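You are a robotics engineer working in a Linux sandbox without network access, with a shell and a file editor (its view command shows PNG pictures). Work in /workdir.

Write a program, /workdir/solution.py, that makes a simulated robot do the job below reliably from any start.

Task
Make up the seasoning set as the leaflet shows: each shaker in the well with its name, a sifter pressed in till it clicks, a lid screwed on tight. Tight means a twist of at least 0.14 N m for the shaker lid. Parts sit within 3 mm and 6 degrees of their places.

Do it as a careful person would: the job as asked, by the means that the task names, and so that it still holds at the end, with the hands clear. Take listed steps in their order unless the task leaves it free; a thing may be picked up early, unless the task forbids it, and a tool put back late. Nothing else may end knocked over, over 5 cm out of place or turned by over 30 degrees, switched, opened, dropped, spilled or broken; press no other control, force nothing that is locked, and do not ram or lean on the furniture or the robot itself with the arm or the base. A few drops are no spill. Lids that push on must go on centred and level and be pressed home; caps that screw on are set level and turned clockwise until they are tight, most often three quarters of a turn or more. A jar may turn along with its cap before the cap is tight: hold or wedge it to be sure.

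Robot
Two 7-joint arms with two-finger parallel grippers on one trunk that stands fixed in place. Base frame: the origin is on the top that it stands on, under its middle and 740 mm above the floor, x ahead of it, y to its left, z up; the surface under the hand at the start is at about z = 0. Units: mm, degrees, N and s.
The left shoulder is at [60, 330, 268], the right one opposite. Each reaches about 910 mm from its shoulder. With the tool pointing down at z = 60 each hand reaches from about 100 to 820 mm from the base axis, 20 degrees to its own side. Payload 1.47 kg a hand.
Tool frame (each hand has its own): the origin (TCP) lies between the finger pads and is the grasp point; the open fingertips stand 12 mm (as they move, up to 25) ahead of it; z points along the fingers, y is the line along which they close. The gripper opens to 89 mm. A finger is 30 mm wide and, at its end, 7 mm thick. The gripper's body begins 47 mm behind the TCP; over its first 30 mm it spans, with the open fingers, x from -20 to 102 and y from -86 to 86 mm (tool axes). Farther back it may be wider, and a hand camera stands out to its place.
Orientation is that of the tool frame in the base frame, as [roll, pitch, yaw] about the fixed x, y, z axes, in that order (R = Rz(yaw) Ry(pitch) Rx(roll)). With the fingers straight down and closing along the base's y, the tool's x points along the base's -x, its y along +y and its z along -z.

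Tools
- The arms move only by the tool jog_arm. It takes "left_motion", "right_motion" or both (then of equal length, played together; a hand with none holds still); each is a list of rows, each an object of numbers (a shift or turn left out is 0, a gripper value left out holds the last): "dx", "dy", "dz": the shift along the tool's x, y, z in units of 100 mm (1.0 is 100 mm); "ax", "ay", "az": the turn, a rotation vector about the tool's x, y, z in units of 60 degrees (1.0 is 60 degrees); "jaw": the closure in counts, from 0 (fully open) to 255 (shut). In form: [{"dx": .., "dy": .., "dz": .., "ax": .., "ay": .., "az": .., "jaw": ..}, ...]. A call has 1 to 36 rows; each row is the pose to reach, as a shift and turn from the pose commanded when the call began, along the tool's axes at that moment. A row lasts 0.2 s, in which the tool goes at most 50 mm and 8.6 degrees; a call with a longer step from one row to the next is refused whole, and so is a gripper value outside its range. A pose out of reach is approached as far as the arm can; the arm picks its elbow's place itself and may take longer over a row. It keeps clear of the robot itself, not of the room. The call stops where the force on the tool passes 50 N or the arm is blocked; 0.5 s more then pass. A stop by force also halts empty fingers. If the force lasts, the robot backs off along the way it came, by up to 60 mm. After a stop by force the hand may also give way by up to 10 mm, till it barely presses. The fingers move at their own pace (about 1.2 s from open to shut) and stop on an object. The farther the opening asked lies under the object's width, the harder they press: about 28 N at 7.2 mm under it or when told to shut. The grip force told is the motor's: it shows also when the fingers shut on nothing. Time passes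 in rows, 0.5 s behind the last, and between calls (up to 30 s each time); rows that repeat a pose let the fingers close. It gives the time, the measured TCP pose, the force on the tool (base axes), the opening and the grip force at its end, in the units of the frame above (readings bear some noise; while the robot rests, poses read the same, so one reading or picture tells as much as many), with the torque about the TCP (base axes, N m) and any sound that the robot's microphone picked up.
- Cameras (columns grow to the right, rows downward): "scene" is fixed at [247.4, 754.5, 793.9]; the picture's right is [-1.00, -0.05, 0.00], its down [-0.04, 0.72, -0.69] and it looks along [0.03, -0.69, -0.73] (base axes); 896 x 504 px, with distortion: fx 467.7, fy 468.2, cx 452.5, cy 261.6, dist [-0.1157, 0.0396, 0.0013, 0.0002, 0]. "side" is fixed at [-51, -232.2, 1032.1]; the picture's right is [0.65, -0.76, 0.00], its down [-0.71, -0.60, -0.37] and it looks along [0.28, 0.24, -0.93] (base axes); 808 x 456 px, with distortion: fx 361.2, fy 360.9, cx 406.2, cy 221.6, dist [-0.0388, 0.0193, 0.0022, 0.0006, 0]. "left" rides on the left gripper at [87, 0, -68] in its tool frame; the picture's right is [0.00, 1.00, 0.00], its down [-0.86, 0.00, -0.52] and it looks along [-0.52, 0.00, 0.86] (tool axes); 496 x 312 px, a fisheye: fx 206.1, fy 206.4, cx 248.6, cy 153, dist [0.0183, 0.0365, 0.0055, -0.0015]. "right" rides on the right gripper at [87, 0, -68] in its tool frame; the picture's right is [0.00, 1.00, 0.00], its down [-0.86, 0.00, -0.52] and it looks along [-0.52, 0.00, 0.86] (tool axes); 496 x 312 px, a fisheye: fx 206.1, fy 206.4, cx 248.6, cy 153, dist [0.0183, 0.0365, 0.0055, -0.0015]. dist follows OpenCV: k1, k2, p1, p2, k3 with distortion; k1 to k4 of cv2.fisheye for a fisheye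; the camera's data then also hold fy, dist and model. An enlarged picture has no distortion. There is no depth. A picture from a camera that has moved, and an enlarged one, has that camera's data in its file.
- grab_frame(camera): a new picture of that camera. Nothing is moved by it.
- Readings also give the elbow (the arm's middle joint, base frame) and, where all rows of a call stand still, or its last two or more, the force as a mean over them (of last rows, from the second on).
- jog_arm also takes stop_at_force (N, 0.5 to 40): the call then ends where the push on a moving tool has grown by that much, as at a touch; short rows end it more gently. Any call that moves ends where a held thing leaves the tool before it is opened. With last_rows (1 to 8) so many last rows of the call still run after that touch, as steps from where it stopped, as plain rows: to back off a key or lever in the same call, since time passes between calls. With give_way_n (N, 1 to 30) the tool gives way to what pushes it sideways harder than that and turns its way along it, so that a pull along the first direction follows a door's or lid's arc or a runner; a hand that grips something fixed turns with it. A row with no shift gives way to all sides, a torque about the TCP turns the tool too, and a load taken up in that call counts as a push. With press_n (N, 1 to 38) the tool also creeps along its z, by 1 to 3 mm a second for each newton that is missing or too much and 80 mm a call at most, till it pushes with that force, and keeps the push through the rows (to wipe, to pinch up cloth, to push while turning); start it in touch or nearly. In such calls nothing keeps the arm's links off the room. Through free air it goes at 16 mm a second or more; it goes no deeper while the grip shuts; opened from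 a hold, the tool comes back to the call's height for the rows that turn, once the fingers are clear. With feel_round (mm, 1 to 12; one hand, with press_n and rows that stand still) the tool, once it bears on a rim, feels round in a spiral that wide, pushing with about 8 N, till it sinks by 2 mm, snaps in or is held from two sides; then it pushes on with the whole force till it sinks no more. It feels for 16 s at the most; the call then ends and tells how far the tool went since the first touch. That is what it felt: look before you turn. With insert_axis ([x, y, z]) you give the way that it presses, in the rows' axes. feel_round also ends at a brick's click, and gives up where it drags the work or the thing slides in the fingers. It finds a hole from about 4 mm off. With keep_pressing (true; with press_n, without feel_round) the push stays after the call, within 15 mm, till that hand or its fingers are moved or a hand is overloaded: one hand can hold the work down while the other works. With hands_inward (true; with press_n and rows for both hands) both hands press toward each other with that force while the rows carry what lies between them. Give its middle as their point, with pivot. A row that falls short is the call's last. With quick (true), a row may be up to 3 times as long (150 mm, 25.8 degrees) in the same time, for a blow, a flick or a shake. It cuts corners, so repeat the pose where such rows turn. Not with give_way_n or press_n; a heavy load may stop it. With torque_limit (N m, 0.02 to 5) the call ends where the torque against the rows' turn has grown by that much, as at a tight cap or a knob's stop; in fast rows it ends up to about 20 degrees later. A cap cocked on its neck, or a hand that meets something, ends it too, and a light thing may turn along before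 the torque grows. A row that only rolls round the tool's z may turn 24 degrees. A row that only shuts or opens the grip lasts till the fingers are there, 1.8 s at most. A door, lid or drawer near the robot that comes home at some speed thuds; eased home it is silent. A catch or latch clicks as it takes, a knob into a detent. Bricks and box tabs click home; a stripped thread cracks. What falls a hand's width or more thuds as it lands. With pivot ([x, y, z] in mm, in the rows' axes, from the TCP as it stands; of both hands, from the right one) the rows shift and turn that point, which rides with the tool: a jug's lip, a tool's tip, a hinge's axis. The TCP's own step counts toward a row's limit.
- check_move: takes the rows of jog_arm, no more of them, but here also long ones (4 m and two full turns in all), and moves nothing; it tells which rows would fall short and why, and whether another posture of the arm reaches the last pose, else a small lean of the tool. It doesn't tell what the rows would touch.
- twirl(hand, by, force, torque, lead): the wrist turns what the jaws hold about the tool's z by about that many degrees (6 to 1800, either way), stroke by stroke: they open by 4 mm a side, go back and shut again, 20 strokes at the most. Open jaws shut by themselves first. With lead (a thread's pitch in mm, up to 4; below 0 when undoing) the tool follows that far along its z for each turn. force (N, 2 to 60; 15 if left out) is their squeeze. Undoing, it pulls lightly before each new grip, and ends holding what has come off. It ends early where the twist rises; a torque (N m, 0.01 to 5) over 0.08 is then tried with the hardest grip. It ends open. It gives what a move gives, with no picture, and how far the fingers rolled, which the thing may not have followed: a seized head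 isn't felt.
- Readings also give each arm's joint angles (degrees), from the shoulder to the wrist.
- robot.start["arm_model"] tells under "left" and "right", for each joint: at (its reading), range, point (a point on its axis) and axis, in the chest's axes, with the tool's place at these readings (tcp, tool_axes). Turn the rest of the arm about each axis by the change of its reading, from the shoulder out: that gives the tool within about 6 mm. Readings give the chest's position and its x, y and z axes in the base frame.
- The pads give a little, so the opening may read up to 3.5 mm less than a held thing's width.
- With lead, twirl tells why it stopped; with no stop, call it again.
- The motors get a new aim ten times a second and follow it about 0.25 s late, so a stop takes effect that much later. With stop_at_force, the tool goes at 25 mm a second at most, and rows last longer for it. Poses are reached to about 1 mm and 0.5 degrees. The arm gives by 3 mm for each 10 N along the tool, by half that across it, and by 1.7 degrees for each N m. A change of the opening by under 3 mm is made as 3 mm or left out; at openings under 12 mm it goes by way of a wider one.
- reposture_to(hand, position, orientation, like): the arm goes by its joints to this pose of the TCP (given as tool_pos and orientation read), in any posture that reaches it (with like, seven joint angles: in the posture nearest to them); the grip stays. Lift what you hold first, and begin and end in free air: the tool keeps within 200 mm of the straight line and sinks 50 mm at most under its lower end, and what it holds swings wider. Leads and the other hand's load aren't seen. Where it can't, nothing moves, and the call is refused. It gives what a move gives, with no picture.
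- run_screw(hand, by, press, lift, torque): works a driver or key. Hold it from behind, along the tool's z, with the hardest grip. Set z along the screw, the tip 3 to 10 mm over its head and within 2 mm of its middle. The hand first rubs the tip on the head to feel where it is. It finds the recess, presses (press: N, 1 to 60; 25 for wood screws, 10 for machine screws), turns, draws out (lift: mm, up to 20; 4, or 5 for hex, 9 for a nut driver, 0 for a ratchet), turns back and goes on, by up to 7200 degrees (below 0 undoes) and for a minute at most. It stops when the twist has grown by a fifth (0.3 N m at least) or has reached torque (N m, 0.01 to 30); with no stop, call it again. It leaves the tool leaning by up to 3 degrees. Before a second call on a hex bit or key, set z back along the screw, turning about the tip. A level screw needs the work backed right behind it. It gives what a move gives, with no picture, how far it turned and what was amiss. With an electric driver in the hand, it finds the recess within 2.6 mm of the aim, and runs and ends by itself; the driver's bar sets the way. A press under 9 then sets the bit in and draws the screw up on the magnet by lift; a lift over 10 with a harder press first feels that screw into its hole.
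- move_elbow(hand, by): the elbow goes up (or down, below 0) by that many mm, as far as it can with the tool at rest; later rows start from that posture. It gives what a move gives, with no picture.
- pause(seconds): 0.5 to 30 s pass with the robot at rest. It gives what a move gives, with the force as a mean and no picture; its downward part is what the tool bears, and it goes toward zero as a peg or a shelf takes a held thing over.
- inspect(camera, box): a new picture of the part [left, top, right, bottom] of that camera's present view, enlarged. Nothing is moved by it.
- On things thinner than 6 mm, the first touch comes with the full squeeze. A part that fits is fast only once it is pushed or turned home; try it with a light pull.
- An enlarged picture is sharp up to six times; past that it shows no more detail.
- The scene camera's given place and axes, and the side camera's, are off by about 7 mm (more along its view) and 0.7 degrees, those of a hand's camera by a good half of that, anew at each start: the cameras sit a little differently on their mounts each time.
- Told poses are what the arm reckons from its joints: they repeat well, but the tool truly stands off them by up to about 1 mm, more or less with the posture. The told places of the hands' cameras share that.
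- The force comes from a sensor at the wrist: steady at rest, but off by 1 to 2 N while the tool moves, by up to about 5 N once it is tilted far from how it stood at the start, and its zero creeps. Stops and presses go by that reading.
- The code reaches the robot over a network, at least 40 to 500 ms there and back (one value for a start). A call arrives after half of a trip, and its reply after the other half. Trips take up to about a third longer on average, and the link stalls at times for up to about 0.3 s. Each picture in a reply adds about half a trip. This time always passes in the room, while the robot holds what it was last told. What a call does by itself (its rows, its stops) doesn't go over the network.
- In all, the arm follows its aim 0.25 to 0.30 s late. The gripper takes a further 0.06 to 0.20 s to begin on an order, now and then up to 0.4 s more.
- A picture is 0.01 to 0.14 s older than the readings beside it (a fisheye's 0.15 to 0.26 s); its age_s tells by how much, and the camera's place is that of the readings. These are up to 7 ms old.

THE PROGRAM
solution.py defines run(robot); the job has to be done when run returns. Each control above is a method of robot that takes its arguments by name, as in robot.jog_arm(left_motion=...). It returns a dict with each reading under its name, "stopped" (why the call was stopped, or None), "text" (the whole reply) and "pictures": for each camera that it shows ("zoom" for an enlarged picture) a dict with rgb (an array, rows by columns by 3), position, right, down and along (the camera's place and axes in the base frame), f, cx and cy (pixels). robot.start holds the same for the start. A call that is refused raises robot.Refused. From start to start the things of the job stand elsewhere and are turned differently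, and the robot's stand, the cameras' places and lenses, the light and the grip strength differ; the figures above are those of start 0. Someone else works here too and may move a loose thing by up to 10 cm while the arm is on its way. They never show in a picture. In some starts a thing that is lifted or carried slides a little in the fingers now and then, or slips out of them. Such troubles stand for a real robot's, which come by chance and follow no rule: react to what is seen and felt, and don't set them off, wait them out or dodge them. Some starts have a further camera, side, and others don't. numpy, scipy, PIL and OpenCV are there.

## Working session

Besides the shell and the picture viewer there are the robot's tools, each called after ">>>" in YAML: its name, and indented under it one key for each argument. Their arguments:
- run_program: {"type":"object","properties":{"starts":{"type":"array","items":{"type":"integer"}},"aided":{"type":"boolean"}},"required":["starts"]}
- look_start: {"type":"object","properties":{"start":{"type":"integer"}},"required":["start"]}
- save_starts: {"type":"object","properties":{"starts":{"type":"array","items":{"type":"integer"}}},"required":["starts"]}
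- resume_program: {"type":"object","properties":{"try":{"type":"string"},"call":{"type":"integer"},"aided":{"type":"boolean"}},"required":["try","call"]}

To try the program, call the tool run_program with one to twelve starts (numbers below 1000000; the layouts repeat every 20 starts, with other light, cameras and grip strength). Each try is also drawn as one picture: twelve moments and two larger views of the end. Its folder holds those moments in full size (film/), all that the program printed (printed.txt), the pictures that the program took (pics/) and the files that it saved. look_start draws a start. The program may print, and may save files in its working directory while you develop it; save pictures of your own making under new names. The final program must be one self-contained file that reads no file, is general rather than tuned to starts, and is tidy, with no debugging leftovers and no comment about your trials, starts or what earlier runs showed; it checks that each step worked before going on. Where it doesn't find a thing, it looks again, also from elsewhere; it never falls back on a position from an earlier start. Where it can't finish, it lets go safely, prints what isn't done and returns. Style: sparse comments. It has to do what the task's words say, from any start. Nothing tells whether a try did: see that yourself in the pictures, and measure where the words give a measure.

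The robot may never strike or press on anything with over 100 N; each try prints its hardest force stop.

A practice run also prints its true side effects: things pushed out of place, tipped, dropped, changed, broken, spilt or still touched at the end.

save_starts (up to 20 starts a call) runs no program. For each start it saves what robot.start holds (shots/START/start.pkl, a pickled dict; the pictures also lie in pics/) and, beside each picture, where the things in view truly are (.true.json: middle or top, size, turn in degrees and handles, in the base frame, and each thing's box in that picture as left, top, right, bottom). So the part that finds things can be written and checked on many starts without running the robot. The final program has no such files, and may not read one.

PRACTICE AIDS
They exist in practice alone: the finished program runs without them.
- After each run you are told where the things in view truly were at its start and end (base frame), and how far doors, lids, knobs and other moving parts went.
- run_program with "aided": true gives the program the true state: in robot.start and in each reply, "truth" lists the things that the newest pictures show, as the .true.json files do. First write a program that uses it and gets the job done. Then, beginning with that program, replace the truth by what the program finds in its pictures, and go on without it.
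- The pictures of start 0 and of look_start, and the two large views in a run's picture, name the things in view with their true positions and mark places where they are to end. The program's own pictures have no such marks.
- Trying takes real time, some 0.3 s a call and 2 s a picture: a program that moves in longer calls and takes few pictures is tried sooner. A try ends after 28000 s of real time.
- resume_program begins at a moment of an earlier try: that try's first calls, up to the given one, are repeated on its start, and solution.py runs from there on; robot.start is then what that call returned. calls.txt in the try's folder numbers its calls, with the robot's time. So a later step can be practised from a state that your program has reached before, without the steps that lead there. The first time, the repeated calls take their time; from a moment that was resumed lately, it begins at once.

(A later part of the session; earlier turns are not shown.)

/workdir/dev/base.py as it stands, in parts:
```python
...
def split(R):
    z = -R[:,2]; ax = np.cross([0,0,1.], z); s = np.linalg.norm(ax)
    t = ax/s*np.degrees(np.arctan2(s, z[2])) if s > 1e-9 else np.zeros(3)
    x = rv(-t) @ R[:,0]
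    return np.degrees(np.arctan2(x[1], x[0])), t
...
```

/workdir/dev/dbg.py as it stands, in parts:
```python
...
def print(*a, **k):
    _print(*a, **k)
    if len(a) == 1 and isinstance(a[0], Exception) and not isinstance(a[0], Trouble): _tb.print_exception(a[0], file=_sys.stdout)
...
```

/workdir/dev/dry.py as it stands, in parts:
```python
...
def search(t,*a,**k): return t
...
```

```bash
cd /workdir/runs; grep -n "" 026_start274/printed.txt | sed -n '20,215p' | cut -c1-210
```

```text
20:#128 t210 cpu0.0 take: left p [388.9 462.4  67.7] head -1 slant 0 w 41.9 seen m0.82 load [-0.6 -0.  22. ] lean [0. 0.]
21:#135 t221 cpu0.3 gauge_load: load [-1.8 -0.6 21.2] lean [-0.5 -0.3] | truth garlic shaker d=[ 0.2 -0.4  0.2] tilt 0 yaw 96.0
22:#136 t221 cpu0.0 gauge_seat: garlic [312.6 217.2  46. ] head -174
23:   felt down to [313.1 217.   46.6] short of goal [ 0.4 -0.1  3.6] F [-0.3, -0.6, 0.3]  | truth garlic shaker d=[ 0.1 -1.   0.6] tilt 1 yaw 96.0
24:#140 t232 cpu0.0 done: garlic shaker
25:#148 t245 cpu0.7 examine: left basil [423.9 387.9  42.7] tilt 21.1 yaw 49.4 s1.03 m0.79 | truth basil shaker d=[-0.1 -1.1 -0.3] tilt 21 yaw -44.0
26:#156 t263 cpu0.0 take: left p [432.5 389.   63.9] head 47 slant 21 w 41.9 seen m0.81 load [-0.3  0.  22.5] lean [0. 0.]
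27:#164 t273 cpu0.4 gauge_load: load [ 0.1  0.6 22.4] lean [-0.2 -0.3] | truth basil shaker d=[ 0.9 -0.8  0.6] tilt 1 yaw -84.0
28:#165 t273 cpu0.1 gauge_seat: basil [328.6  67.8  46. ] head 6
29:   felt down to [328.8  67.3  46.4] short of goal [ 0.2 -0.5  3.4] F [-0.2, -0.1, 0.0]  | truth basil shaker d=[ 0.8 -0.7  0.4] tilt 0 yaw -84.0
30:#170 t285 cpu0.0 done: basil shaker
31:#179 t298 cpu0.7 examine: left paprika [281.3 421.8  46. ] tilt 0.0 yaw 22.8 s0.00 m0.90 | truth paprika shaker d=[ 0.3 -1.2  0. ] tilt 0 yaw 113.0
32:#187 t315 cpu0.0 take: left p [280.8 422.5  68. ] head -67 slant 0 w 41.9 seen m0.90 load [ 0.7 -0.  22. ] lean [0. 0.]
33:#194 t325 cpu0.3 gauge_load: load [-0.2 -0.7 21.9] lean [-0.3 -0.2] | truth paprika shaker d=[ 0.1 -0.5  0.2] tilt 0 yaw 6.0
34:#195 t325 cpu0.1 gauge_seat: paprika [320.3 142.5  46. ] head -174
35:   felt down to [320.5 142.9  46.4] short of goal [0.3 0.3 3.4] F [-0.6, 0.5, 0.4]  | truth paprika shaker d=[ 0.5 -1.1  0.4] tilt 0 yaw 6.0
36:#204 t342 cpu0.0 done: paprika shaker
37:#212 t355 cpu1.0 examine: left pepper [268.9 357.5  45.8] tilt 0.0 yaw -2.6 s0.00 m0.91 | truth pepper shaker d=[ 0.9 -0.5 -0.2] tilt 0 yaw -92.0
38:#221 t371 cpu0.0 take: left p [268.9 357.8  68. ] head -3 slant 0 w 41.9 seen m0.90 load [-0.1  0.  22.2] lean [0. 0.]
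39:#228 t381 cpu0.4 gauge_load: load [-0.9 -0.9 21.8] lean [-0.1  0.1] | truth pepper shaker d=[-0.3 -0.7 -0.1] tilt 0 yaw 96.0
40:#229 t381 cpu0.1 gauge_seat: pepper [336.   -6.8  46. ] head -174
41:   felt down to [336.6  -7.   46.2] short of goal [ 0.5 -0.2  3.2] F [-0.3, 0.2, 0.0]  | truth pepper shaker d=[ 0.6 -1.   0.2] tilt 0 yaw 96.0
42:#235 t395 cpu0.0 done: pepper shaker
43:#243 t410 cpu1.3 examine: left sifter [ 253.5 -143.7   16. ] tilt 0.0 yaw 29.8 s0.00 m0.87 | truth sifter d=[ 0.5 -0.7  0. ] tilt 0 yaw 90.0
44:#252 t429 cpu0.0 take: left p [ 254.2 -142.7   40.5] head 30 slant 0 w 33.7 seen m0.90 load [-0.6  0.  24.3] lean [0. 0.]
45:#260 t443 cpu0.4 gauge_load: load [-1.6 -0.4 24.3] lean [-0.1  0.1] | truth sifter d=[ 1.  -0.4  0.8] tilt 0 yaw -114.0
46:#261 t443 cpu0.1 gauge_seat: garlic [313.4 217.1  80.5] head -174
47:   felt down to [313.5 217.2  82.4] short of goal [0.1 0.1 4.9] F [-0.4, 0.1, 0.0]  | truth sifter d=[ 0.5 -0.8  0.4] tilt 0 yaw -114.0
48:   #280 insert/press_sifter jog_arm [313.8 217.3 110. ] w 0.0  ['heard: snap']
49:#280 t471 cpu0.0 done: garlic sifter
50:#294 t494 cpu1.6 examine: right sifter [ 365.2 -211.1   16.1] tilt 0.0 yaw 37.3 s0.00 m0.95 | truth sifter d=[-1.8  0.9  0.1] tilt 0 yaw -143.0
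51:#303 t516 cpu0.0 take: right p [ 365.3 -211.6   40.6] head 158 slant 0 w 33.7 seen m0.90 load [ 0.1  0.  24.2] lean [0. 0.]
52:#311 t528 cpu0.4 gauge_load: load [-2.8 -0.4 24.2] lean [-0.1  0.2] | truth sifter d=[-2.9  0.1  0.5] tilt 0 yaw 65.0
53:#312 t528 cpu0.1 gauge_seat: paprika [318.4 143.8  80.5] head 6
54:   felt down to [318.7 143.9  82.3] short of goal [0.4 0.2 4.8] F [0.0, -0.5, 0.3]  | truth sifter d=[-2.3 -0.1  0.3] tilt 0 yaw 65.0
55:   #327 insert/press_sifter jog_arm [318.2 145.8 110. ] w 0.0  ['heard: snap']
56:#327 t553 cpu0.0 done: paprika sifter
57:#339 t572 cpu1.5 examine: right sifter [ 287.1 -286.9   16.4] tilt 0.0 yaw 87.3 s0.00 m0.93 | truth sifter d=[-1.9  1.1  0.4] tilt 0 yaw -93.0
58:#348 t589 cpu0.0 take: right p [ 287.5 -286.5   40.1] head -18 slant 0 w 32.4 seen m0.92 load [-0.2  0.  23.6] lean [0. 0.]
59:#354 t598 cpu0.2 gauge_load: load [ 2.5 -0.1 23.6] lean [0.1 0.1] | truth sifter d=[-1.6  0.5  0.3] tilt 0 yaw 111.0
60:#355 t598 cpu0.1 gauge_seat: basil [326.4  68.3  80.5] head -174
61:   felt down to [326.4  68.5  86.3] short of goal [-0.   0.2  8.8] F [0.6, -0.8, -0.8]  | truth sifter d=[-1.6 -0.5  1.3] tilt 0 yaw 111.0
62:   #378 insert/press_sifter jog_arm [326.9  70.3 110.1] w 0.0  ['heard: snap']
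63:#378 t631 cpu0.0 done: basil sifter
64:#389 t649 cpu1.5 examine: right sifter [ 251.  -214.1   16.4] tilt 0.0 yaw 90.0 s0.00 m0.92 | truth sifter d=[-2.   0.9  0.4] tilt 0 yaw 90.0
65:#397 t667 cpu0.0 take: right p [ 251.5 -214.2   40.2] head -60 slant 0 w 33.7 seen m0.99 load [-0.3  0.  23.8] lean [0. 0.]
66:#402 t673 cpu0.3 gauge_load: load [-0.5 -0.5 23.6] lean [-0.2  0.1] | truth sifter d=[-1.8  0.7  0.8] tilt 0 yaw 156.0
67:#403 t673 cpu0.1 gauge_seat: pepper [334.5  -5.7  80.5] head 6
68:   felt down to [334.4  -5.4  83.1] short of goal [-0.2  0.2  5.6] F [-0.3, -0.6, 0.4]  | truth sifter d=[-2.6  0.6  1.1] tilt 0 yaw 156.0
69:   #419 insert/press_sifter jog_arm [335.5  -4.8 109.9] w 0.0  ['heard: snap']
70:#419 t700 cpu0.0 done: pepper sifter
71:#437 t731 cpu1.7 examine: left lid [ 313.4 -119.6   19.9] tilt 0.0 yaw -40.2 s0.00 m0.79 | truth shaker lid d=[ 0.4 -0.6 -0.1] tilt 0 yaw 96.0
72:#445 t749 cpu0.0 take: left p [ 313.6 -120.    38.2] head -40 slant 0 w 40.9 seen m0.90 load [-0.3 -0.  18.2] lean [0. 0.]
73:#452 t759 cpu0.6 gauge_load: load [-0.7  0.5 17.8] lean [-0.1  0.1] | truth shaker lid d=[ 0.6 -0.3  0.5] tilt 0 yaw 141.0
74:#453 t759 cpu0.1 gauge_seat: garlic [313.5 216.7  80. ] head 6
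75:   felt down to [313.2 216.3  86.4] short of goal [-0.2 -0.4  9.4] F [0.0, 0.0, 0.8]  | truth shaker lid d=[ 0.2 -0.7  0.4] tilt 0 yaw 141.0
76:   #464 insert/_scr/screw_lid twirl [311.7 217.7  99. ] w 60.8 the twist at the wrist rose to the torque asked for ['fingers rolled: 556.0', 'strokes: 5']
77:TWIRL 720 [311.7 217.7  99. ] 60.8 2] | chest axes: [[1.0, 0.0, 0.0], [0.0, 1.0, 0.0], [0.0, 0.0, 1.0]] | fingers rolled: 556.0 | strokes: 5 | stopped: the twist at the wrist rose to the torque asked for
78:   #465 insert/_scr/screw_lid/unscrew twirl [311.9 218.2 111.8] w 40.9 it has come off its thread and is still held ['fingers rolled: -670.0', 'strokes: 4']
79:TWIRL -900 [311.9 218.2 111.8] 40.9 , 268.2] | chest axes: [[1.0, 0.0, 0.0], [0.0, 1.0, 0.0], [0.0, 0.0, 1.0]] | fingers rolled: -670.0 | strokes: 4 | stopped: it has come off its thread and is still held
80:the garlic lid did not come tight
81:#470 t866 cpu0.6 gauge_load: load [ 0.1  0.5 19.1] lean [0.1 0.6] | truth shaker lid d=[-0.2 -1.   0.3] tilt 0 yaw 109.0
82:#471 t866 cpu0.1 gauge_seat: garlic [312.7 217.   80. ] head 6
83:   felt down to [312.3 217.1  86.3] short of goal [-0.5  0.3  9.2] F [-0.2, 0.5, 0.3]  | truth shaker lid d=[ 0.3 -0.9  0.3] tilt 0 yaw 109.0
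84:   #481 insert/_scr/screw_lid twirl [311.6 218.4 101.1] w 60.8 the twist at the wrist rose to the torque asked for ['fingers rolled: 544.0', 'strokes: 5']
85:TWIRL 720 [311.6 218.4 101.1] 60.8 2] | chest axes: [[1.0, 0.0, 0.0], [0.0, 1.0, 0.0], [0.0, 0.0, 1.0]] | fingers rolled: 544.0 | strokes: 5 | stopped: the twist at the wrist rose to the torque asked for
86:#481 t923 cpu0.0 done: garlic lid
87:#493 t943 cpu1.2 examine: right lid [ 432.3 -208.    20.5] tilt 0.0 yaw -9.5 s0.00 m0.88 | truth shaker lid d=[-1.7  1.   0.5] tilt 0 yaw -61.0
88:#500 t957 cpu0.0 take: right p [ 432.4 -207.7   39.6] head 20 slant 0 w 41.6 seen m0.83 load [ 0.   0.  19.1] lean [0. 0.]
89:#507 t969 cpu0.5 gauge_load: load [ 2.  -0.4 19.4] lean [0.6 1.9] | truth shaker lid d=[-1.6 -0.1  0.8] tilt 2 yaw 90.0
90:#508 t969 cpu0.1 gauge_seat: paprika [318.9 143.6  80. ] head 171
91:   felt down to [319.1 143.4  86.2] short of goal [ 0.3 -0.2  9.2] F [0.2, -0.9, 0.3]  | truth shaker lid d=[-1.9 -0.6  0.2] tilt 0 yaw 90.0
92:TEST left on the seat
93:#529 t1005 cpu0.4 examine: left lid [321.4 142.7  85.7] tilt 0.0 yaw -84.5 s0.00 m0.86 | truth shaker lid d=[ 0.4 -0.3 -0.3] tilt 0 yaw 90.0
94:#537 t1021 cpu0.0 take: left p [321.6 143.3 104.7] head 6 slant 0 w 41.6 seen m0.83 load [-0.2  0.  18.9] lean [0. 0.]
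95:   #538 fetch/unscrew twirl [320.1 143.9 119.8] w 0.0 the grip shut on nothing ['fingers rolled: -845.0', 'strokes: 6']
96:TWIRL -900 [320.1 143.9 119.8] 0.0  position: [0.1, 0.2, 268.2] | chest axes: [[1.0, 0.0, 0.0], [0.0, 1.0, 0.0], [0.0, 0.0, 1.0]] | fingers rolled: -845.0 | strokes: 6 | stopped: the grip shut on nothing
97:a lid did not come off
98:#547 t1124 cpu1.2 examine: left lid [320.6 142.3  86. ] tilt 0.0 yaw -81.0 s0.00 m0.87 | truth shaker lid d=[ 0.6 -0.7  0. ] tilt 0 yaw 91.0
99:#554 t1138 cpu0.0 take: left p [320.3 142.2 105.9] head -81 slant 0 w 41.6 seen m0.87 load [-0.  -0.  19.8] lean [0. 0.]
100:   #555 fetch/unscrew twirl [320.4 142.  116.1] w 62.5 the twist at the wrist rose to the torque asked for ['fingers rolled: -750.0', 'strokes: 6']
101:TWIRL -900 [320.4 142.  116.1] 62.5 ] | chest axes: [[1.0, 0.0, 0.0], [0.0, 1.0, 0.0], [0.0, 0.0, 1.0]] | fingers rolled: -750.0 | strokes: 6 | stopped: the twist at the wrist rose to the torque asked for
102:a lid did not come off
103:#563 t1217 cpu1.5 examine: left lid [320.5 141.9  85.8] tilt 0.0 yaw -74.3 s0.00 m0.85 | truth shaker lid d=[ 0.5 -1.1 -0.2] tilt 0 yaw 91.0
104:#570 t1232 cpu0.0 take: left p [321.  142.4 105.5] head -89 slant 0 w 41.9 seen m0.87 load [ 0.4  0.  19.5] lean [0. 0.]
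105:   #571 fetch/unscrew twirl [320.  143.4 113.3] w 62.8  ['fingers rolled: -790.0', 'strokes: 5']
106:TWIRL -900 [320.  143.4 113.3] 62.8 elbow: [14.1, -330.0, 562.0] | chest position: [0.1, 0.2, 268.2] | chest axes: [[1.0, 0.0, 0.0], [0.0, 1.0, 0.0], [0.0, 0.0, 1.0]] | fingers rolled: -790.0 | strokes: 5
107:a lid did not come off
108:#581 t1312 cpu1.8 examine: left lid [320.4 142.5  85.8] tilt 0.0 yaw -74.7 s0.00 m0.85 | truth shaker lid d=[ 0.4 -0.5 -0.2] tilt 0 yaw 95.0
109:#588 t1325 cpu0.0 take: left p [321.1 142.7 105.4] head 0 slant 0 w 41.6 seen m0.86 load [-0.4  0.  19.5] lean [0. 0.]
110:   #589 fetch/unscrew twirl [319.5 143.6 112.8] w 61.6  ['fingers rolled: -700.0', 'strokes: 5']
111:TWIRL -900 [319.5 143.6 112.8] 61.6 elbow: [14.1, -330.0, 562.0] | chest position: [0.1, 0.2, 268.2] | chest axes: [[1.0, 0.0, 0.0], [0.0, 1.0, 0.0], [0.0, 0.0, 1.0]] | fingers rolled: -700.0 | strokes: 5
112:a lid did not come off
113:#598 t1401 cpu1.4 examine: left lid [320.5 142.4  86.2] tilt 0.0 yaw -73.8 s0.00 m0.83 | truth shaker lid d=[ 0.5 -0.6  0.2] tilt 0 yaw 95.0
114:#607 t1422 cpu0.0 take: left p [320.6 142.9 105.4] head -179 slant 0 w 41.9 seen m0.78 load [ 0.2 -0.  18.9] lean [0. 0.]
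115:   #608 fetch/unscrew twirl [318.6 143.3 119.9] w 61.9 it turns too hard, or the strokes slip, at about 0.66 N m ['fingers rolled: -816.0', 'strokes: 6']
116:TWIRL -900 [318.6 143.3 119.9] 61.9 t axes: [[1.0, 0.0, 0.0], [0.0, 1.0, 0.0], [0.0, 0.0, 1.0]] | fingers rolled: -816.0 | strokes: 6 | stopped: it turns too hard, or the strokes slip, at about 0.66 N m
117:a lid did not come off
118:#617 t1506 cpu1.6 examine: left lid [320.2 142.9  86. ] tilt 0.0 yaw -74.9 s0.00 m0.87 | truth shaker lid d=[ 0.2 -1.1 -0. ] tilt 0 yaw 94.0
119:#624 t1520 cpu0.0 take: left p [320.5 143.3 105.2] head -90 slant 0 w 41.9 seen m0.86 load [ 0.4  0.  19.2] lean [0. 0.]
120:   #625 fetch/unscrew twirl [319.4 143.4 112.7] w 61.9 it turns too hard, or the strokes slip, at about 0.64 N m ['fingers rolled: -689.0', 'strokes: 6']
121:TWIRL -900 [319.4 143.4 112.7] 61.9 t axes: [[1.0, 0.0, 0.0], [0.0, 1.0, 0.0], [0.0, 0.0, 1.0]] | fingers rolled: -689.0 | strokes: 6 | stopped: it turns too hard, or the strokes slip, at about 0.64 N m
122:a lid did not come off
123:#635 t1606 cpu1.3 examine: left lid [319.8 142.8  86.1] tilt 0.0 yaw -71.7 s0.00 m0.83 | truth shaker lid d=[ 0.8 -1.2  0.1] tilt 0 yaw 95.0
124:#642 t1621 cpu0.0 take: left p [320.  142.6 105.8] head 3 slant 0 w 41.9 seen m0.88 load [-0.1 -0.  19.8] lean [0. 0.]
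125:   #643 fetch/unscrew twirl [319.6 143.1 112.4] w 62.8  ['fingers rolled: -700.0', 'strokes: 5']
126:TWIRL -900 [319.6 143.1 112.4] 62.8 elbow: [14.1, -330.0, 562.0] | chest position: [0.1, 0.2, 268.2] | chest axes: [[1.0, 0.0, 0.0], [0.0, 1.0, 0.0], [0.0, 0.0, 1.0]] | fingers rolled: -700.0 | strokes: 5
127:a lid did not come off
128:#652 t1698 cpu1.6 examine: left lid [319.9 142.4  86. ] tilt 0.0 yaw -66.0 s0.00 m0.84 | truth shaker lid d=[ 0.9 -0.6 -0. ] tilt 0 yaw 96.0
129:#660 t1715 cpu0.0 take: left p [319.6 142.7 104.9] head -171 slant 0 w 41.9 seen m0.81 load [ 0.1 -0.  18.6] lean [0. 0.]
130:   #661 fetch/unscrew twirl [318.8 143.4 109.8] w 61.9 it turns too hard, or the strokes slip, at about 0.69 N m ['fingers rolled: -501.0', 'strokes: 5']
131:TWIRL -900 [318.8 143.4 109.8] 61.9 t axes: [[1.0, 0.0, 0.0], [0.0, 1.0, 0.0], [0.0, 0.0, 1.0]] | fingers rolled: -501.0 | strokes: 5 | stopped: it turns too hard, or the strokes slip, at about 0.69 N m
132:a lid did not come off
133:#670 t1782 cpu1.6 examine: left lid [319.6 142.9  85.9] tilt 0.0 yaw -72.3 s0.00 m0.87 | truth shaker lid d=[ 0.6 -1.1 -0.1] tilt 0 yaw 95.0
134:#677 t1795 cpu0.0 take: left p [319.5 142.8 105. ] head 3 slant 0 w 41.9 seen m0.86 load [ 0.2  0.  19.1] lean [0. 0.]
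135:   #678 fetch/unscrew twirl [321.9 142.3 120.8] w 62.8 the twist at the wrist rose to the torque asked for ['fingers rolled: -846.0', 'strokes: 7']
136:TWIRL -900 [321.9 142.3 120.8] 62.8 ] | chest axes: [[1.0, 0.0, 0.0], [0.0, 1.0, 0.0], [0.0, 0.0, 1.0]] | fingers rolled: -846.0 | strokes: 7 | stopped: the twist at the wrist rose to the torque asked for
137:a lid did not come off
138:#686 t1889 cpu1.2 examine: left lid [320.1 142.4  86.3] tilt 0.0 yaw -79.5 s0.00 m0.82 | truth shaker lid d=[ 0.1 -0.6  0.3] tilt 0 yaw 94.0
139:#695 t1909 cpu0.0 take: left p [319.7 142.5 106. ] head -169 slant 0 w 41.6 seen m0.79 load [-0.1 -0.  19.5] lean [0. 0.]
140:   #696 fetch/unscrew twirl [318.3 143.7 121.6] w 40.3 it has come off its thread and is still held ['fingers rolled: -813.0', 'strokes: 6']
141:TWIRL -900 [318.3 143.7 121.6] 40.3 , 268.2] | chest axes: [[1.0, 0.0, 0.0], [0.0, 1.0, 0.0], [0.0, 0.0, 1.0]] | fingers rolled: -813.0 | strokes: 6 | stopped: it has come off its thread and is still held
142:#700 t1986 cpu0.7 gauge_load: load [ 0.3  0.4 30.5] lean [-0.1  0.1] | truth shaker lid d=[ 0.5 -0.5  0.2] tilt 0 yaw 56.0
143:#701 t1986 cpu0.1 gauge_seat: paprika [318.9 142.7  80. ] head 6
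144:   felt down to [318.7 142.8  85.8] short of goal [-0.2  0.1  8.8] F [-0.2, 0.6, -0.5]  | truth shaker lid d=[-0.3 -0.2 -0.2] tilt 0 yaw 56.0
145:   #707 insert/_scr/screw_lid twirl [319.8 147.9 123.1] w 9.2 the grip shut on nothing ['fingers rolled: 0.0', 'strokes: 0']
146:TWIRL 720 [319.8 147.9 123.1] 9.2 ition: [0.1, 0.2, 268.2] | chest axes: [[1.0, 0.0, 0.0001], [0.0, 1.0, 0.0], [-0.0001, 0.0, 1.0]] | fingers rolled: 0.0 | strokes: 0 | stopped: the grip shut on nothing
147:   #708 insert/_scr/screw_lid twirl [320.  143.7 122.7] w 0.0 the jaws are shut, and hold nothing ['fingers rolled: 0.0', 'strokes: 0']
148:TWIRL 720 [320.  143.7 122.7] 0.0 n: [0.1, 0.2, 268.2] | chest axes: [[1.0, 0.0, 0.0], [0.0, 1.0, 0.0], [0.0, 0.0, 1.0]] | fingers rolled: 0.0 | strokes: 0 | stopped: the jaws are shut, and hold nothing
149:   #709 insert/_scr/screw_lid/unscrew twirl [320.  143.7 122.6] w 0.0 the jaws are shut, and hold nothing ['fingers rolled: 0.0', 'strokes: 0']
150:TWIRL -900 [320.  143.7 122.6] 0.0 n: [0.1, 0.2, 268.2] | chest axes: [[1.0, 0.0, 0.0], [0.0, 1.0, 0.0], [0.0, 0.0, 1.0]] | fingers rolled: 0.0 | strokes: 0 | stopped: the jaws are shut, and hold nothing
151:a lid did not come off
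152:#717 t2015 cpu0.4 examine: left lid [319.6 143.1  85.8] tilt 0.0 yaw -84.0 s0.00 m0.86 | truth shaker lid d=[ 0.6 -0.9 -0.2] tilt 0 yaw 50.0
153:#724 t2028 cpu0.0 take: left p [319.9 142.9 105.3] head -174 slant 0 w 40.9 seen m0.80 load [ 0.3  0.  19.2] lean [0. 0.]
154:   #725 fetch/unscrew twirl [317.8 143.8 113.7] w 60.8  ['fingers rolled: -850.0', 'strokes: 5']
155:TWIRL -900 [317.8 143.8 113.7] 60.8 elbow: [14.1, -330.0, 562.0] | chest position: [0.1, 0.2, 268.2] | chest axes: [[1.0, 0.0, 0.0], [0.0, 1.0, 0.0], [0.0, 0.0, 1.0]] | fingers rolled: -850.0 | strokes: 5
156:a lid did not come off
157:#735 t2112 cpu1.4 examine: left lid [318.9 142.5  85.9] tilt 0.0 yaw -90.4 s0.00 m0.87 | truth shaker lid d=[ 0.9 -0.5 -0.1] tilt 0 yaw 60.0
158:#742 t2126 cpu0.0 take: left p [319.1 142.6 105.1] head -0 slant 0 w 41.9 seen m0.84 load [-0.2  0.  19.2] lean [0. 0.]
159:   #743 fetch/unscrew twirl [318.6 142.9 106.8] w 62.8 it turns too hard, or the strokes slip, at about 0.64 N m ['fingers rolled: -172.0', 'strokes: 4']
160:TWIRL -900 [318.6 142.9 106.8] 62.8 t axes: [[1.0, 0.0, 0.0], [0.0, 1.0, 0.0], [0.0, 0.0, 1.0]] | fingers rolled: -172.0 | strokes: 4 | stopped: it turns too hard, or the strokes slip, at about 0.64 N m
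161:a lid did not come off
162:#751 t2170 cpu1.2 examine: left lid [318.5 141.9  86. ] tilt 0.0 yaw -79.6 s0.00 m0.84 | truth shaker lid d=[ 0.5 -1.1 -0. ] tilt 0 yaw 58.0
163:#758 t2184 cpu0.0 take: left p [318.6 142.2 105.4] head 10 slant 0 w 40.9 seen m0.84 load [-0.1  0.  19.5] lean [0. 0.]
164:   #759 fetch/unscrew twirl [318.9 143.1 112.7] w 61.2  ['fingers rolled: -690.0', 'strokes: 5']
165:TWIRL -900 [318.9 143.1 112.7] 61.2 elbow: [14.1, -330.0, 562.0] | chest position: [0.1, 0.2, 268.2] | chest axes: [[1.0, 0.0, 0.0], [0.0, 1.0, 0.0], [0.0, 0.0, 1.0]] | fingers rolled: -690.0 | strokes: 5
166:a lid did not come off
167:#769 t2265 cpu1.6 examine: left lid [318.8 142.4  86.2] tilt 0.0 yaw -84.1 s0.00 m0.87 | truth shaker lid d=[ 0.8 -0.6  0.2] tilt 0 yaw 59.0
168:#777 t2284 cpu0.0 take: left p [318.2 142.9 105. ] head -174 slant 0 w 41.6 seen m0.82 load [-0.4 -0.  18.5] lean [0. 0.]
169:   #778 fetch/unscrew twirl [317.8 143.7 113.5] w 61.9  ['fingers rolled: -850.0', 'strokes: 5']
170:TWIRL -900 [317.8 143.7 113.5] 61.9 elbow: [14.1, -330.0, 562.0] | chest position: [0.1, 0.2, 268.2] | chest axes: [[1.0, 0.0, 0.0], [0.0, 1.0, 0.0], [0.0, 0.0, 1.0]] | fingers rolled: -850.0 | strokes: 5
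171:a lid did not come off
172:#787 t2362 cpu1.2 examine: left lid [318.5 142.4  86. ] tilt 0.0 yaw -77.4 s0.00 m0.84 | truth shaker lid d=[ 0.5 -0.6 -0. ] tilt 0 yaw 60.0
173:#796 t2382 cpu0.0 take: left p [318.5 142.6 105.8] head -167 slant 0 w 40.9 seen m0.82 load [ 0.2 -0.  19.6] lean [0. 0.]
174:   #797 fetch/unscrew twirl [318.5 143.2 120.6] w 60.8 the twist at the wrist rose to the torque asked for ['fingers rolled: -794.0', 'strokes: 6']
175:TWIRL -900 [318.5 143.2 120.6] 60.8 ] | chest axes: [[1.0, 0.0, 0.0], [0.0, 1.0, 0.0], [0.0, 0.0, 1.0]] | fingers rolled: -794.0 | strokes: 6 | stopped: the twist at the wrist rose to the torque asked for
176:a lid did not come off
177:#805 t2468 cpu1.5 examine: left lid [318.3 142.7  85.9] tilt 0.0 yaw -73.7 s0.00 m0.87 | truth shaker lid d=[ 0.3 -1.3 -0.1] tilt 0 yaw 52.0
178:#812 t2482 cpu0.0 take: left p [317.8 143.2 104.6] head -179 slant 0 w 41.2 seen m0.80 load [-0.2 -0.  18.4] lean [0. 0.]
179:   #813 fetch/unscrew twirl [318.  142.5 118.7] w 41.2 it has come off its thread and is still held ['fingers rolled: -850.0', 'strokes: 5']
180:TWIRL -900 [318.  142.5 118.7] 41.2 , 268.2] | chest axes: [[1.0, 0.0, 0.0], [0.0, 1.0, 0.0], [0.0, 0.0, 1.0]] | fingers rolled: -850.0 | strokes: 5 | stopped: it has come off its thread and is still held
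181:#818 t2551 cpu0.5 gauge_load: load [ 1.9  0.8 27.7] lean [-0.2  0.8] | truth shaker lid d=[ 0.4 -1.   0.2] tilt 1 yaw -65.0
182:the place for the paprika lid was not where it had been
183:#830 t2567 cpu0.8 gauge_load: load [ 1.5  0.9 27.7] lean [-0.4  0.1] | truth shaker lid d=[ 0.7 -1.2  0.4] tilt 1 yaw -62.0
184:the place for the paprika lid was not where it had been
185:   #840 insert/go/travel reposture_to [279.3  52.8 162.3] w 40.9  ['heard: pop']
186:   #841 insert/go/travel/rest pause [278.9  52.7 162.1] w 40.9  ['heard: snap']
187:the lid does not sit well in the fingers
188:#847 t2594 cpu0.4 put_down: lid [189.9  39.9  10. ] tilt 0.0 yaw -59.7 s0.00 m0.00 slant 11
189:the lid is not where it was thought to be
190:#877 t2645 cpu7.0 seek: lid swept False
191:  lid [212.9  12.   16.5] tilt 164.0 yaw 120.2 s0.58 m0.34 | truth shaker lid d=[  3.9  -5.  -59.5] tilt 0 yaw -137.0
192:  lid [285.2  97.2  53.9] tilt 96.0 yaw 135.5 s0.48 m0.37 | truth shaker lid d=[ 76.2  80.2 -22.1] tilt 0 yaw -137.0
193:#883 t2660 cpu1.6 examine: left lid [216.6  12.   17.7] tilt 156.3 yaw 132.4 s0.78 m0.52 | truth shaker lid d=[  7.6  -5.  -58.3] tilt 0 yaw -137.0
194:the lid has been moved
195:#896 t2686 cpu1.3 examine: left lid [214.    9.8  17.3] tilt 155.4 yaw 137.7 s0.82 m0.54 | truth shaker lid d=[  5.   -7.2 -58.7] tilt 0 yaw -137.0
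196:#905 t2706 cpu0.0 take: left p [212.    2.6  38.6] head -74 slant 25 w 47.2 seen m0.74 load [ 5.9 -0.  20.8] lean [ -0. 130.]
197:#914 t2723 cpu0.8 put_down: lid [169.3  30.1  21. ] tilt 90.0 yaw 150.0 s0.00 m0.00 slant 40
198:#924 t2740 cpu1.5 examine: left lid [ 228.5 -294.7   19.9] tilt 0.0 yaw 4.5 s0.00 m0.83 | truth shaker lid d=[ 0.5 -0.7 -0.1] tilt 0 yaw 30.0
199:#931 t2754 cpu0.0 take: left p [ 228.2 -294.6   39.1] head -10 slant 0 w 41.2 seen m0.84 load [ 0.5  0.  19.1] lean [0. 0.]
200:#937 t2763 cpu0.7 gauge_load: load [-0.5  0.6 19.2] lean [-0.   0.2] | truth shaker lid d=[-0.2 -0.6  0.1] tilt 0 yaw 50.0
201:#938 t2763 cpu0.1 gauge_seat: basil [330.4  68.6  80. ] head 9
202:   felt down to [330.3  68.7  86. ] short of goal [-0.2 -0.   9. ] F [-0.5, 0.2, -0.3]  | truth shaker lid d=[ 0.3 -0.3  0. ] tilt 0 yaw 50.0
203:   #944 insert/_scr/screw_lid twirl [329.1  69.8  98.8] w 60.8 the twist at the wrist rose to the torque asked for ['fingers rolled: 524.0', 'strokes: 5']
204:TWIRL 720 [329.1  69.8  98.8] 60.8 2] | chest axes: [[1.0, 0.0, 0.0], [0.0, 1.0, 0.0], [0.0, 0.0, 1.0]] | fingers rolled: 524.0 | strokes: 5 | stopped: the twist at the wrist rose to the torque asked for
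205:#944 t2816 cpu0.0 done: basil lid
206:#957 t2836 cpu1.6 examine: right lid [ 418.1 -328.7   17.2] tilt 21.3 yaw -101.2 s1.16 m0.88 | truth shaker lid d=[-1.9  1.3  0.2] tilt 21 yaw -146.0
207:#967 t2856 cpu0.0 take: right p [ 420.3 -330.5   37.4] head -84 slant 4 w 41.9 seen m1.00 load [-1.6  0.  20.4] lean [ 0. 20.]
208:#975 t2872 cpu0.7 put_down: lid [ 395.2 -285.3   20. ] tilt 0.0 yaw -105.0 s0.00 m0.00 slant 20
209:#982 t2883 cpu1.1 examine: right lid [ 393.7 -285.2   20.1] tilt 0.0 yaw -7.6 s0.00 m0.95 | truth shaker lid d=[-1.3  0.8  0.1] tilt 0 yaw -152.0
210:#990 t2899 cpu0.0 take: right p [ 393.8 -285.3   39.4] head 68 slant 0 w 41.2 seen m0.93 load [-0.2  0.  19.2] lean [0. 0.]
211:#996 t2907 cpu0.8 gauge_load: load [ 0.8  0.1 19. ] lean [-0.1  0. ] | truth shaker lid d=[-1.6  0.6  0.3] tilt 0 yaw -31.0
212:#997 t2907 cpu0.1 gauge_seat: pepper [338.9  -4.7  80. ] head -171
213:   felt down to [339.3  -4.5  86.3] short of goal [0.4 0.2 9.3] F [0.9, -0.7, -0.3]  | truth shaker lid d=[-1.7  0.5  0.3] tilt 0 yaw -31.0
214:   #1002 insert/_scr twirl [340.6  -4.7 101.9] w 61.2  ['fingers rolled: 300.0', 'strokes: 3']
215:TWIRL 300 [340.6  -4.7 101.9] 61.2 elbow: [111.0, -280.0, 557.0] | chest position: [0.1, 0.2, 268.2] | chest axes: [[1.0, 0.0, 0.0], [0.0, 1.0, 0.0], [0.0, 0.0, 1.0]] | fingers rolled: 300.0 | strokes: 3
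```

View /workdir/runs/026_start274/film.png

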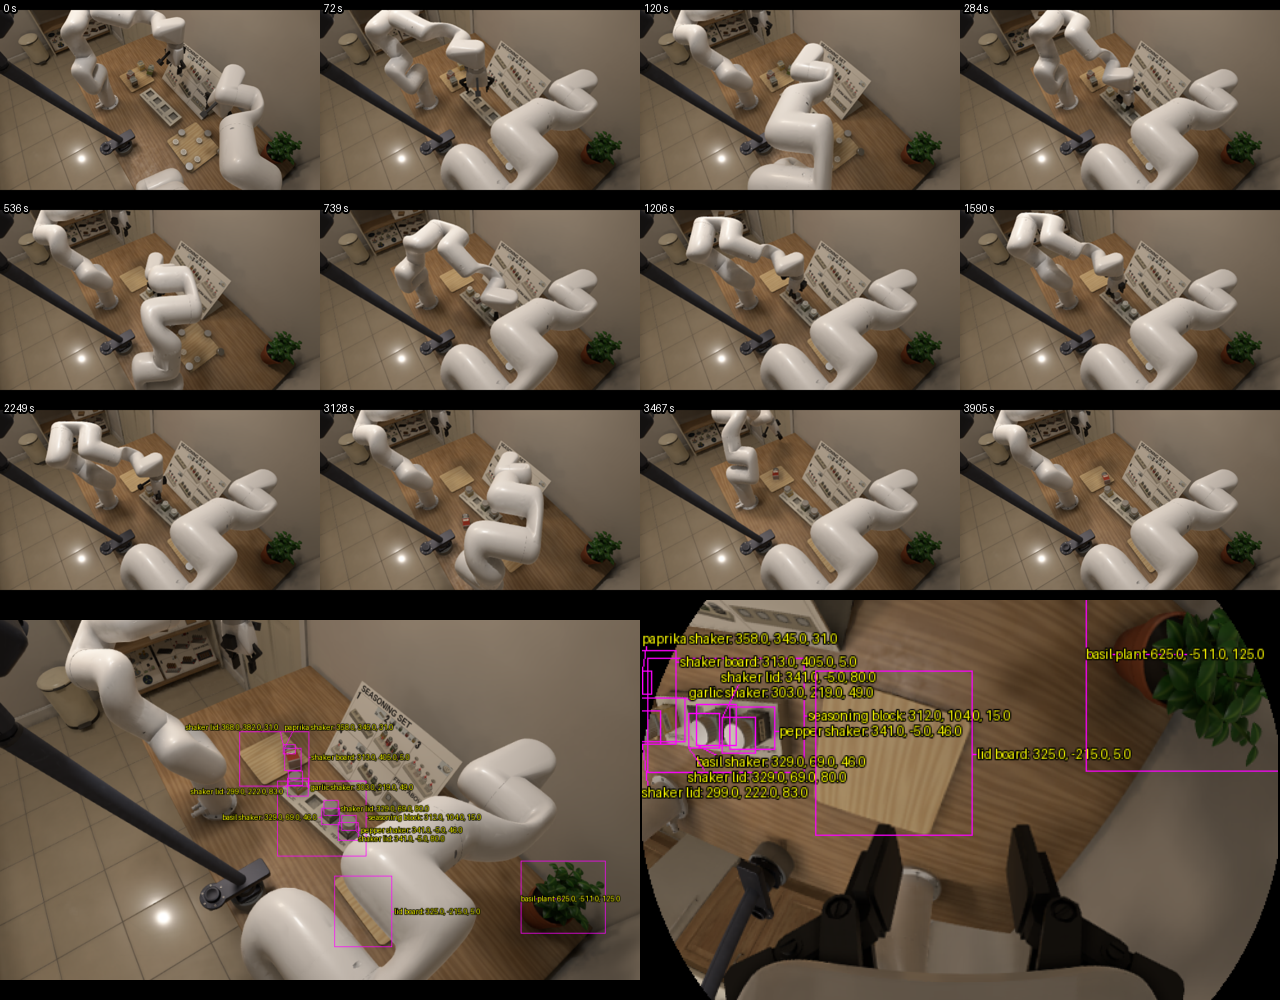

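```bash
cd /workdir/runs; for r in 265 269 275; do echo == $r; grep -n -E "TEST|twirl|did not|Slip|slipped" 026_start$r/printed.txt | grep -v TWIRL | cut -c1-190; done; grep -E "did not|not where|moved|slipped|fell|no way|refused|cannot" 026*/printed.txt | cut -d: -f2 | sort | uniq -c | sort -rn | head -20
```

```text
== 265
52:   !! insert/go/travel reposture_to the sifter has slipped out of the fingers
53:the sifter has slipped out of the fingers
64:the sifter did not go in
72:   !! insert/go/travel/call/rest pause the sifter has slipped out of the fingers
73:   !! insert/go/travel reposture_to the sifter has slipped out of the fingers
74:the sifter has slipped out of the fingers
108:   #663 insert/_scr/screw_lid twirl [339.7 304.2  99.7] w 60.9 the twist at the wrist rose to the torque asked for ['fingers rolled: 539.0', 'strokes: 5']
110:   #664 insert/_scr/screw_lid/unscrew twirl [338.7 303.4 112.8] w 40.9 it has come off its thread and is still held ['fingers rolled: -670.0', 'strokes: 4']
112:the garlic lid did not come tight
116:   #676 insert/_scr/screw_lid twirl [339.  304.5 101.3] w 60.9 the twist at the wrist rose to the torque asked for ['fingers rolled: 527.0', 'strokes: 5']
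127:TEST left on the seat
130:   #752 fetch/unscrew twirl [338.5 229.2 120.4] w 60.9 the twist at the wrist rose to the torque asked for ['fingers rolled: -831.0', 'strokes: 7']
132:a lid did not come off
135:   #769 fetch/unscrew twirl [336.2 229.4 116.7] w 41.3 it has come off its thread and is still held ['fingers rolled: -550.0', 'strokes: 6']
140:   #783 insert/_scr/screw_lid twirl [336.2 229.8 104.7] w 60.9 the twist at the wrist rose to the torque asked for ['fingers rolled: 537.0', 'strokes: 5']
148:   #820 insert/_scr twirl [333.4 154.  102.7] w 61.2  ['fingers rolled: 300.0', 'strokes: 3']
150:TEST left on the seat
153:   #846 fetch/unscrew twirl [333.7 153.3 110.6] w 41.3 it has come off its thread and is still held ['fingers rolled: -310.0', 'strokes: 2']
158:   #857 insert/_scr/screw_lid twirl [334.1 154.3 100.7] w 61.9 the twist at the wrist rose to the torque asked for ['fingers rolled: 558.0', 'strokes: 5']
169:   #916 insert/_scr/screw_lid twirl [331.   79.4 100.2] w 60.9 the twist at the wrist rose to the torque asked for ['fingers rolled: 511.0', 'strokes: 5']
== 269
82:   #521 insert/_scr/screw_lid twirl [278.7 248.2  98.9] w 62.0 the twist at the wrist rose to the torque asked for ['fingers rolled: 531.0', 'strokes: 5']
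84:   #522 insert/_scr/screw_lid/unscrew twirl [278.5 247.7 111.6] w 40.3 it has come off its thread and is still held ['fingers rolled: -670.0', 'strokes: 4']
86:the garlic lid did not come tight
90:   #533 insert/_scr/screw_lid twirl [278.5 247.5 101.1] w 60.7 the twist at the wrist rose to the torque asked for ['fingers rolled: 531.0', 'strokes: 5']
98:TEST left on the seat
101:   #592 fetch/unscrew twirl [277.3 172.7 116.1] w 60.7  ['fingers rolled: -890.0', 'strokes: 6']
103:a lid did not come off
106:   #610 fetch/unscrew twirl [276.1 173.3 114.4] w 61.1  ['fingers rolled: -890.0', 'strokes: 6']
108:a lid did not come off
111:   #628 fetch/unscrew twirl [275.2 174.3 113.8] w 61.1  ['fingers rolled: -850.0', 'strokes: 5']
113:a lid did not come off
116:   #647 fetch/unscrew twirl [275.6 172.8 107.6] w 62.0 it turns too hard, or the strokes slip, at about 0.60 N m ['fingers rolled: -224.0', 'strokes: 4']
118:a lid did not come off
121:   #663 fetch/unscrew twirl [275.8 173.2 110. ] w 61.7 it turns too hard, or the strokes slip, at about 0.65 N m ['fingers rolled: -489.0', 'strokes: 6']
123:a lid did not come off
126:   #680 fetch/unscrew twirl [275.  173.3 120.3] w 0.0 the grip shut on nothing ['fingers rolled: -816.0', 'strokes: 5']
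128:a lid did not come off
131:   #697 fetch/unscrew twirl [275.7 173.3 112.3] w 60.7  ['fingers rolled: -710.0', 'strokes: 5']
133:a lid did not come off
136:   #715 fetch/unscrew twirl [273.9 173.5 120.6] w 0.0 the grip shut on nothing ['fingers rolled: -790.0', 'strokes: 5']
138:a lid did not come off
141:   #731 fetch/unscrew twirl [274.5 173.9 116.2] w 60.7  ['fingers rolled: -850.0', 'strokes: 5']
143:a lid did not come off
146:   #748 fetch/unscrew twirl [275.4 173.2 112.4] w 61.7  ['fingers rolled: -710.0', 'strokes: 5']
148:a lid did not come off
151:   #765 fetch/unscrew twirl [274.4 173.3 116.3] w 61.1 the twist at the wrist rose to the torque asked for ['fingers rolled: -700.0', 'strokes: 6']
153:a lid did not come off
156:   #782 fetch/unscrew twirl [274.  173.5 113.1] w 61.7  ['fingers rolled: -710.0', 'strokes: 6']
158:a lid did not come off
161:   #801 fetch/unscrew twirl [273.6 173.4 120.5] w 0.0 the grip shut on nothing ['fingers rolled: -816.0', 'strokes: 5']
163:a lid did not come off
166:   #819 fetch/unscrew twirl [274.8 173.5 112.6] w 61.7  ['fingers rolled: -710.0', 'strokes: 5']
168:a lid did not come off
171:   #837 fetch/unscrew twirl [274.4 172.9 107.6] w 62.0 it turns too hard, or the strokes slip, at about 0.64 N m ['fingers rolled: -310.0', 'strokes: 4']
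173:a lid did not come off
176:   #855 fetch/unscrew twirl [274.1 173.2 111.1] w 61.7  ['fingers rolled: -530.0', 'strokes: 6']
178:a lid did not come off
181:   #874 fetch/unscrew twirl [273.9 173.1 110.3] w 60.4 it turns too hard, or the strokes slip, at about 0.67 N m ['fingers rolled: -449.0', 'strokes: 4']
183:a lid did not come off
186:   #890 fetch/unscrew twirl [272.9 173.5 114. ] w 40.9 it has come off its thread and is still held ['fingers rolled: -350.0', 'strokes: 5']
191:   #902 insert/_scr/screw_lid twirl [272.8 173.9 104.6] w 60.7 the twist at the wrist rose to the torque asked for ['fingers rolled: 546.0', 'strokes: 5']
199:   #939 insert/_scr twirl [274.7  98.3 102.4] w 61.1  ['fingers rolled: 300.0', 'strokes: 3']
201:TEST left on the seat
204:   #963 fetch/unscrew twirl [274.5  98.4 110.1] w 41.6 it has come off its thread and is still held ['fingers rolled: -320.0', 'strokes: 3']
209:   #976 insert/_scr/screw_lid twirl [274.9  99.1 100. ] w 60.7 the twist at the wrist rose to the torque asked for ['fingers rolled: 536.0', 'strokes: 5']
220:   #1034 insert/_scr/screw_lid twirl [276.3  24.3  99.8] w 62.0 the twist at the wrist rose to the torque asked for ['fingers rolled: 536.0', 'strokes: 5']
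== 275
78:the sifter did not go in
103:   #666 insert/_scr/screw_lid twirl [318.2 198.9 104.9] w 60.9 the twist at the wrist rose to the torque asked for ['fingers rolled: 539.0', 'strokes: 5']
105:   #667 insert/_scr/screw_lid/unscrew twirl [318.4 199.1 119.2] w 40.5 it has come off its thread and is still held ['fingers rolled: -660.0', 'strokes: 4']
107:the garlic lid did not come tight
111:   #679 insert/_scr/screw_lid twirl [318.1 202.2 106.9] w 60.9 the twist at the wrist rose to the torque asked for ['fingers rolled: 560.0', 'strokes: 5']
119:TEST left on the seat
122:   #730 fetch/unscrew twirl [318.5 128.2 113.8] w 61.2  ['fingers rolled: -770.0', 'strokes: 5']
124:a lid did not come off
127:   #750 fetch/unscrew twirl [317.6 128.  113.4] w 60.9  ['fingers rolled: -760.0', 'strokes: 5']
129:a lid did not come off
132:   #767 fetch/unscrew twirl [316.9 127.4 113.5] w 62.4  ['fingers rolled: -770.0', 'strokes: 5']
134:a lid did not come off
137:   #786 fetch/unscrew twirl [318.1 127.8 121.5] w 0.0 the grip shut on nothing ['fingers rolled: -725.0', 'strokes: 5']
139:a lid did not come off
142:   #804 fetch/unscrew twirl [317.  128.2 113.5] w 60.9  ['fingers rolled: -790.0', 'strokes: 5']
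144:a lid did not come off
147:   #821 fetch/unscrew twirl [317.1 129.2 116. ] w 61.2  ['fingers rolled: -790.0', 'strokes: 5']
149:a lid did not come off
152:   #841 fetch/unscrew twirl [316.3 127.2 113.6] w 60.9  ['fingers rolled: -790.0', 'strokes: 5']
154:a lid did not come off
157:   #858 fetch/unscrew twirl [316.6 127.4 114.3] w 62.1  ['fingers rolled: -770.0', 'strokes: 5']
159:a lid did not come off
162:   #877 fetch/unscrew twirl [316.8 127.9 113.6] w 61.5  ['fingers rolled: -770.0', 'strokes: 5']
164:a lid did not come off
167:   #895 fetch/unscrew twirl [316.4 127.6 113.8] w 62.1  ['fingers rolled: -700.0', 'strokes: 5']
169:a lid did not come off
172:   #911 fetch/unscrew twirl [315.7 127.9 115.2] w 40.8 it has come off its thread and is still held ['fingers rolled: -350.0', 'strokes: 5']
177:   #924 insert/_scr/screw_lid twirl [316.2 127.8 103. ] w 60.9 the twist at the wrist rose to the torque asked for ['fingers rolled: 556.0', 'strokes: 5']
185:   #958 insert/_scr twirl [318.4  51.5 102. ] w 60.9  ['fingers rolled: 300.0', 'strokes: 3']
187:TEST left on the seat
190:   #982 fetch/unscrew twirl [317.7  52.2 112.1] w 40.8 it has come off its thread and is still held ['fingers rolled: -460.0', 'strokes: 3']
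195:   #999 insert/_scr/screw_lid twirl [318.4  52.7 101.2] w 60.9 the twist at the wrist rose to the torque asked for ['fingers rolled: 510.0', 'strokes: 5']
206:   #1060 insert/_scr/screw_lid twirl [319.8 -21.6  98.5] w 62.1 the twist at the wrist rose to the torque asked for ['fingers rolled: 549.0', 'strokes: 5']
     43 a lid did not come off
     17 the lid is not where it was thought to be
      5 the shaker is not where it was thought to be
      4 the garlic lid did not come tight
      2 the sifter has slipped out of the fingers
      2 the sifter did not go in
      2 the place for the paprika lid was not where it had been
      2 the lid has been moved
      2    !! insert/go/travel reposture_to the sifter has slipped out of the fingers
      1 the garlic has been moved
      1    !! put_down/go/travel reposture_to reposture_to was refused
      1    !! insert/go/travel/call/rest pause the sifter has slipped out of the fingers
```

```bash
cd /workdir/runs; python3 - <<'E'
import glob,re,collections
import numpy as np
F=collections.defaultdict(list); G=collections.defaultdict(list)
for f in sorted(glob.glob('02[0-6]*/printed.txt')):
    last=None
    for l in open(f):
        m=re.search(r'felt down to \[([^\]]*)\] short of goal \[([^\]]*)\].*truth (.*) d=\[([^\]]*)\] tilt (\S+)',l)
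        if m:
            k='lid' if 'lid' in m[3] else m[3].split()[-1]; F[k].append((float(m[1].split()[2]),float(m[4].split()[2]),int(m[5]),f[:12]))
        m=re.search(r'take: .*slant (\d+).*load \[([^\]]*)\]',l)
        if m: last=float(m[2].split()[2])
        m=re.search(r'gauge_load: load \[([^\]]*)\] lean \[([^\]]*)\] \| truth (.*) d=',l)
        if m and last:
            k='lid' if 'lid' in m[3] else m[3].split()[-1]; G[k].append((round(float(m[1].split()[2])-last,1),f[:12]))
for k,v in F.items():
    print(k,len(v),sorted(collections.Counter(round(x[0]) for x in v).items()))
    print('   z err >1.6:',[x for x in v if abs(x[1])>1.6])
for k,v in G.items(): print(k,len(v),[x for x in v if abs(x[0])>1.6])
E
```

```text
shaker 162 [(46, 76), (47, 56), (50, 2), (51, 2), (52, 3), (63, 6), (64, 12), (65, 4), (66, 1)]
   z err >1.6: [(64.7, -2.3, 2, '021_start200'), (51.7, 5.7, 0, '023_start211'), (51.7, 5.7, 0, '023_start211'), (50.6, 4.6, 0, '024_start226'), (50.6, 4.6, 0, '024_start226')]
sifter 120 [(82, 32), (83, 63), (84, 4), (86, 19), (87, 2)]
   z err >1.6: []
lid 124 [(85, 1), (86, 104), (87, 15), (94, 2), (95, 1), (98, 1)]
   z err >1.6: [(95.3, -4.7, 12, '024_start224'), (98.4, -8.6, 92, '024_start231')]
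shaker 151 [(27.0, '021_start200'), (1.9, '021_start202'), (5.3, '021_start202'), (3.7, '021_start203'), (5.4, '022_start219'), (3.9, '022_start223'), (5.3, '023_start211'), (4.3, '023_start218'), (4.7, '023_start218'), (3.0, '024_start226'), (8.6, '024_start226'), (4.3, '024_start226'), (10.0, '024_start231'), (4.2, '025_start240'), (4.5, '025_start257'), (4.9, '025_start257'), (3.4, '026_start269'), (10.3, '026_start269')]
sifter 120 [(2.4, '022_start228'), (2.0, '023_start216')]
lid 206 [(5.5, '026_start265'), (4.0, '026_start269'), (11.0, '026_start274'), (9.3, '026_start274'), (9.3, '026_start274'), (6.7, '026_start275'), (3.9, '026_start275')]
```

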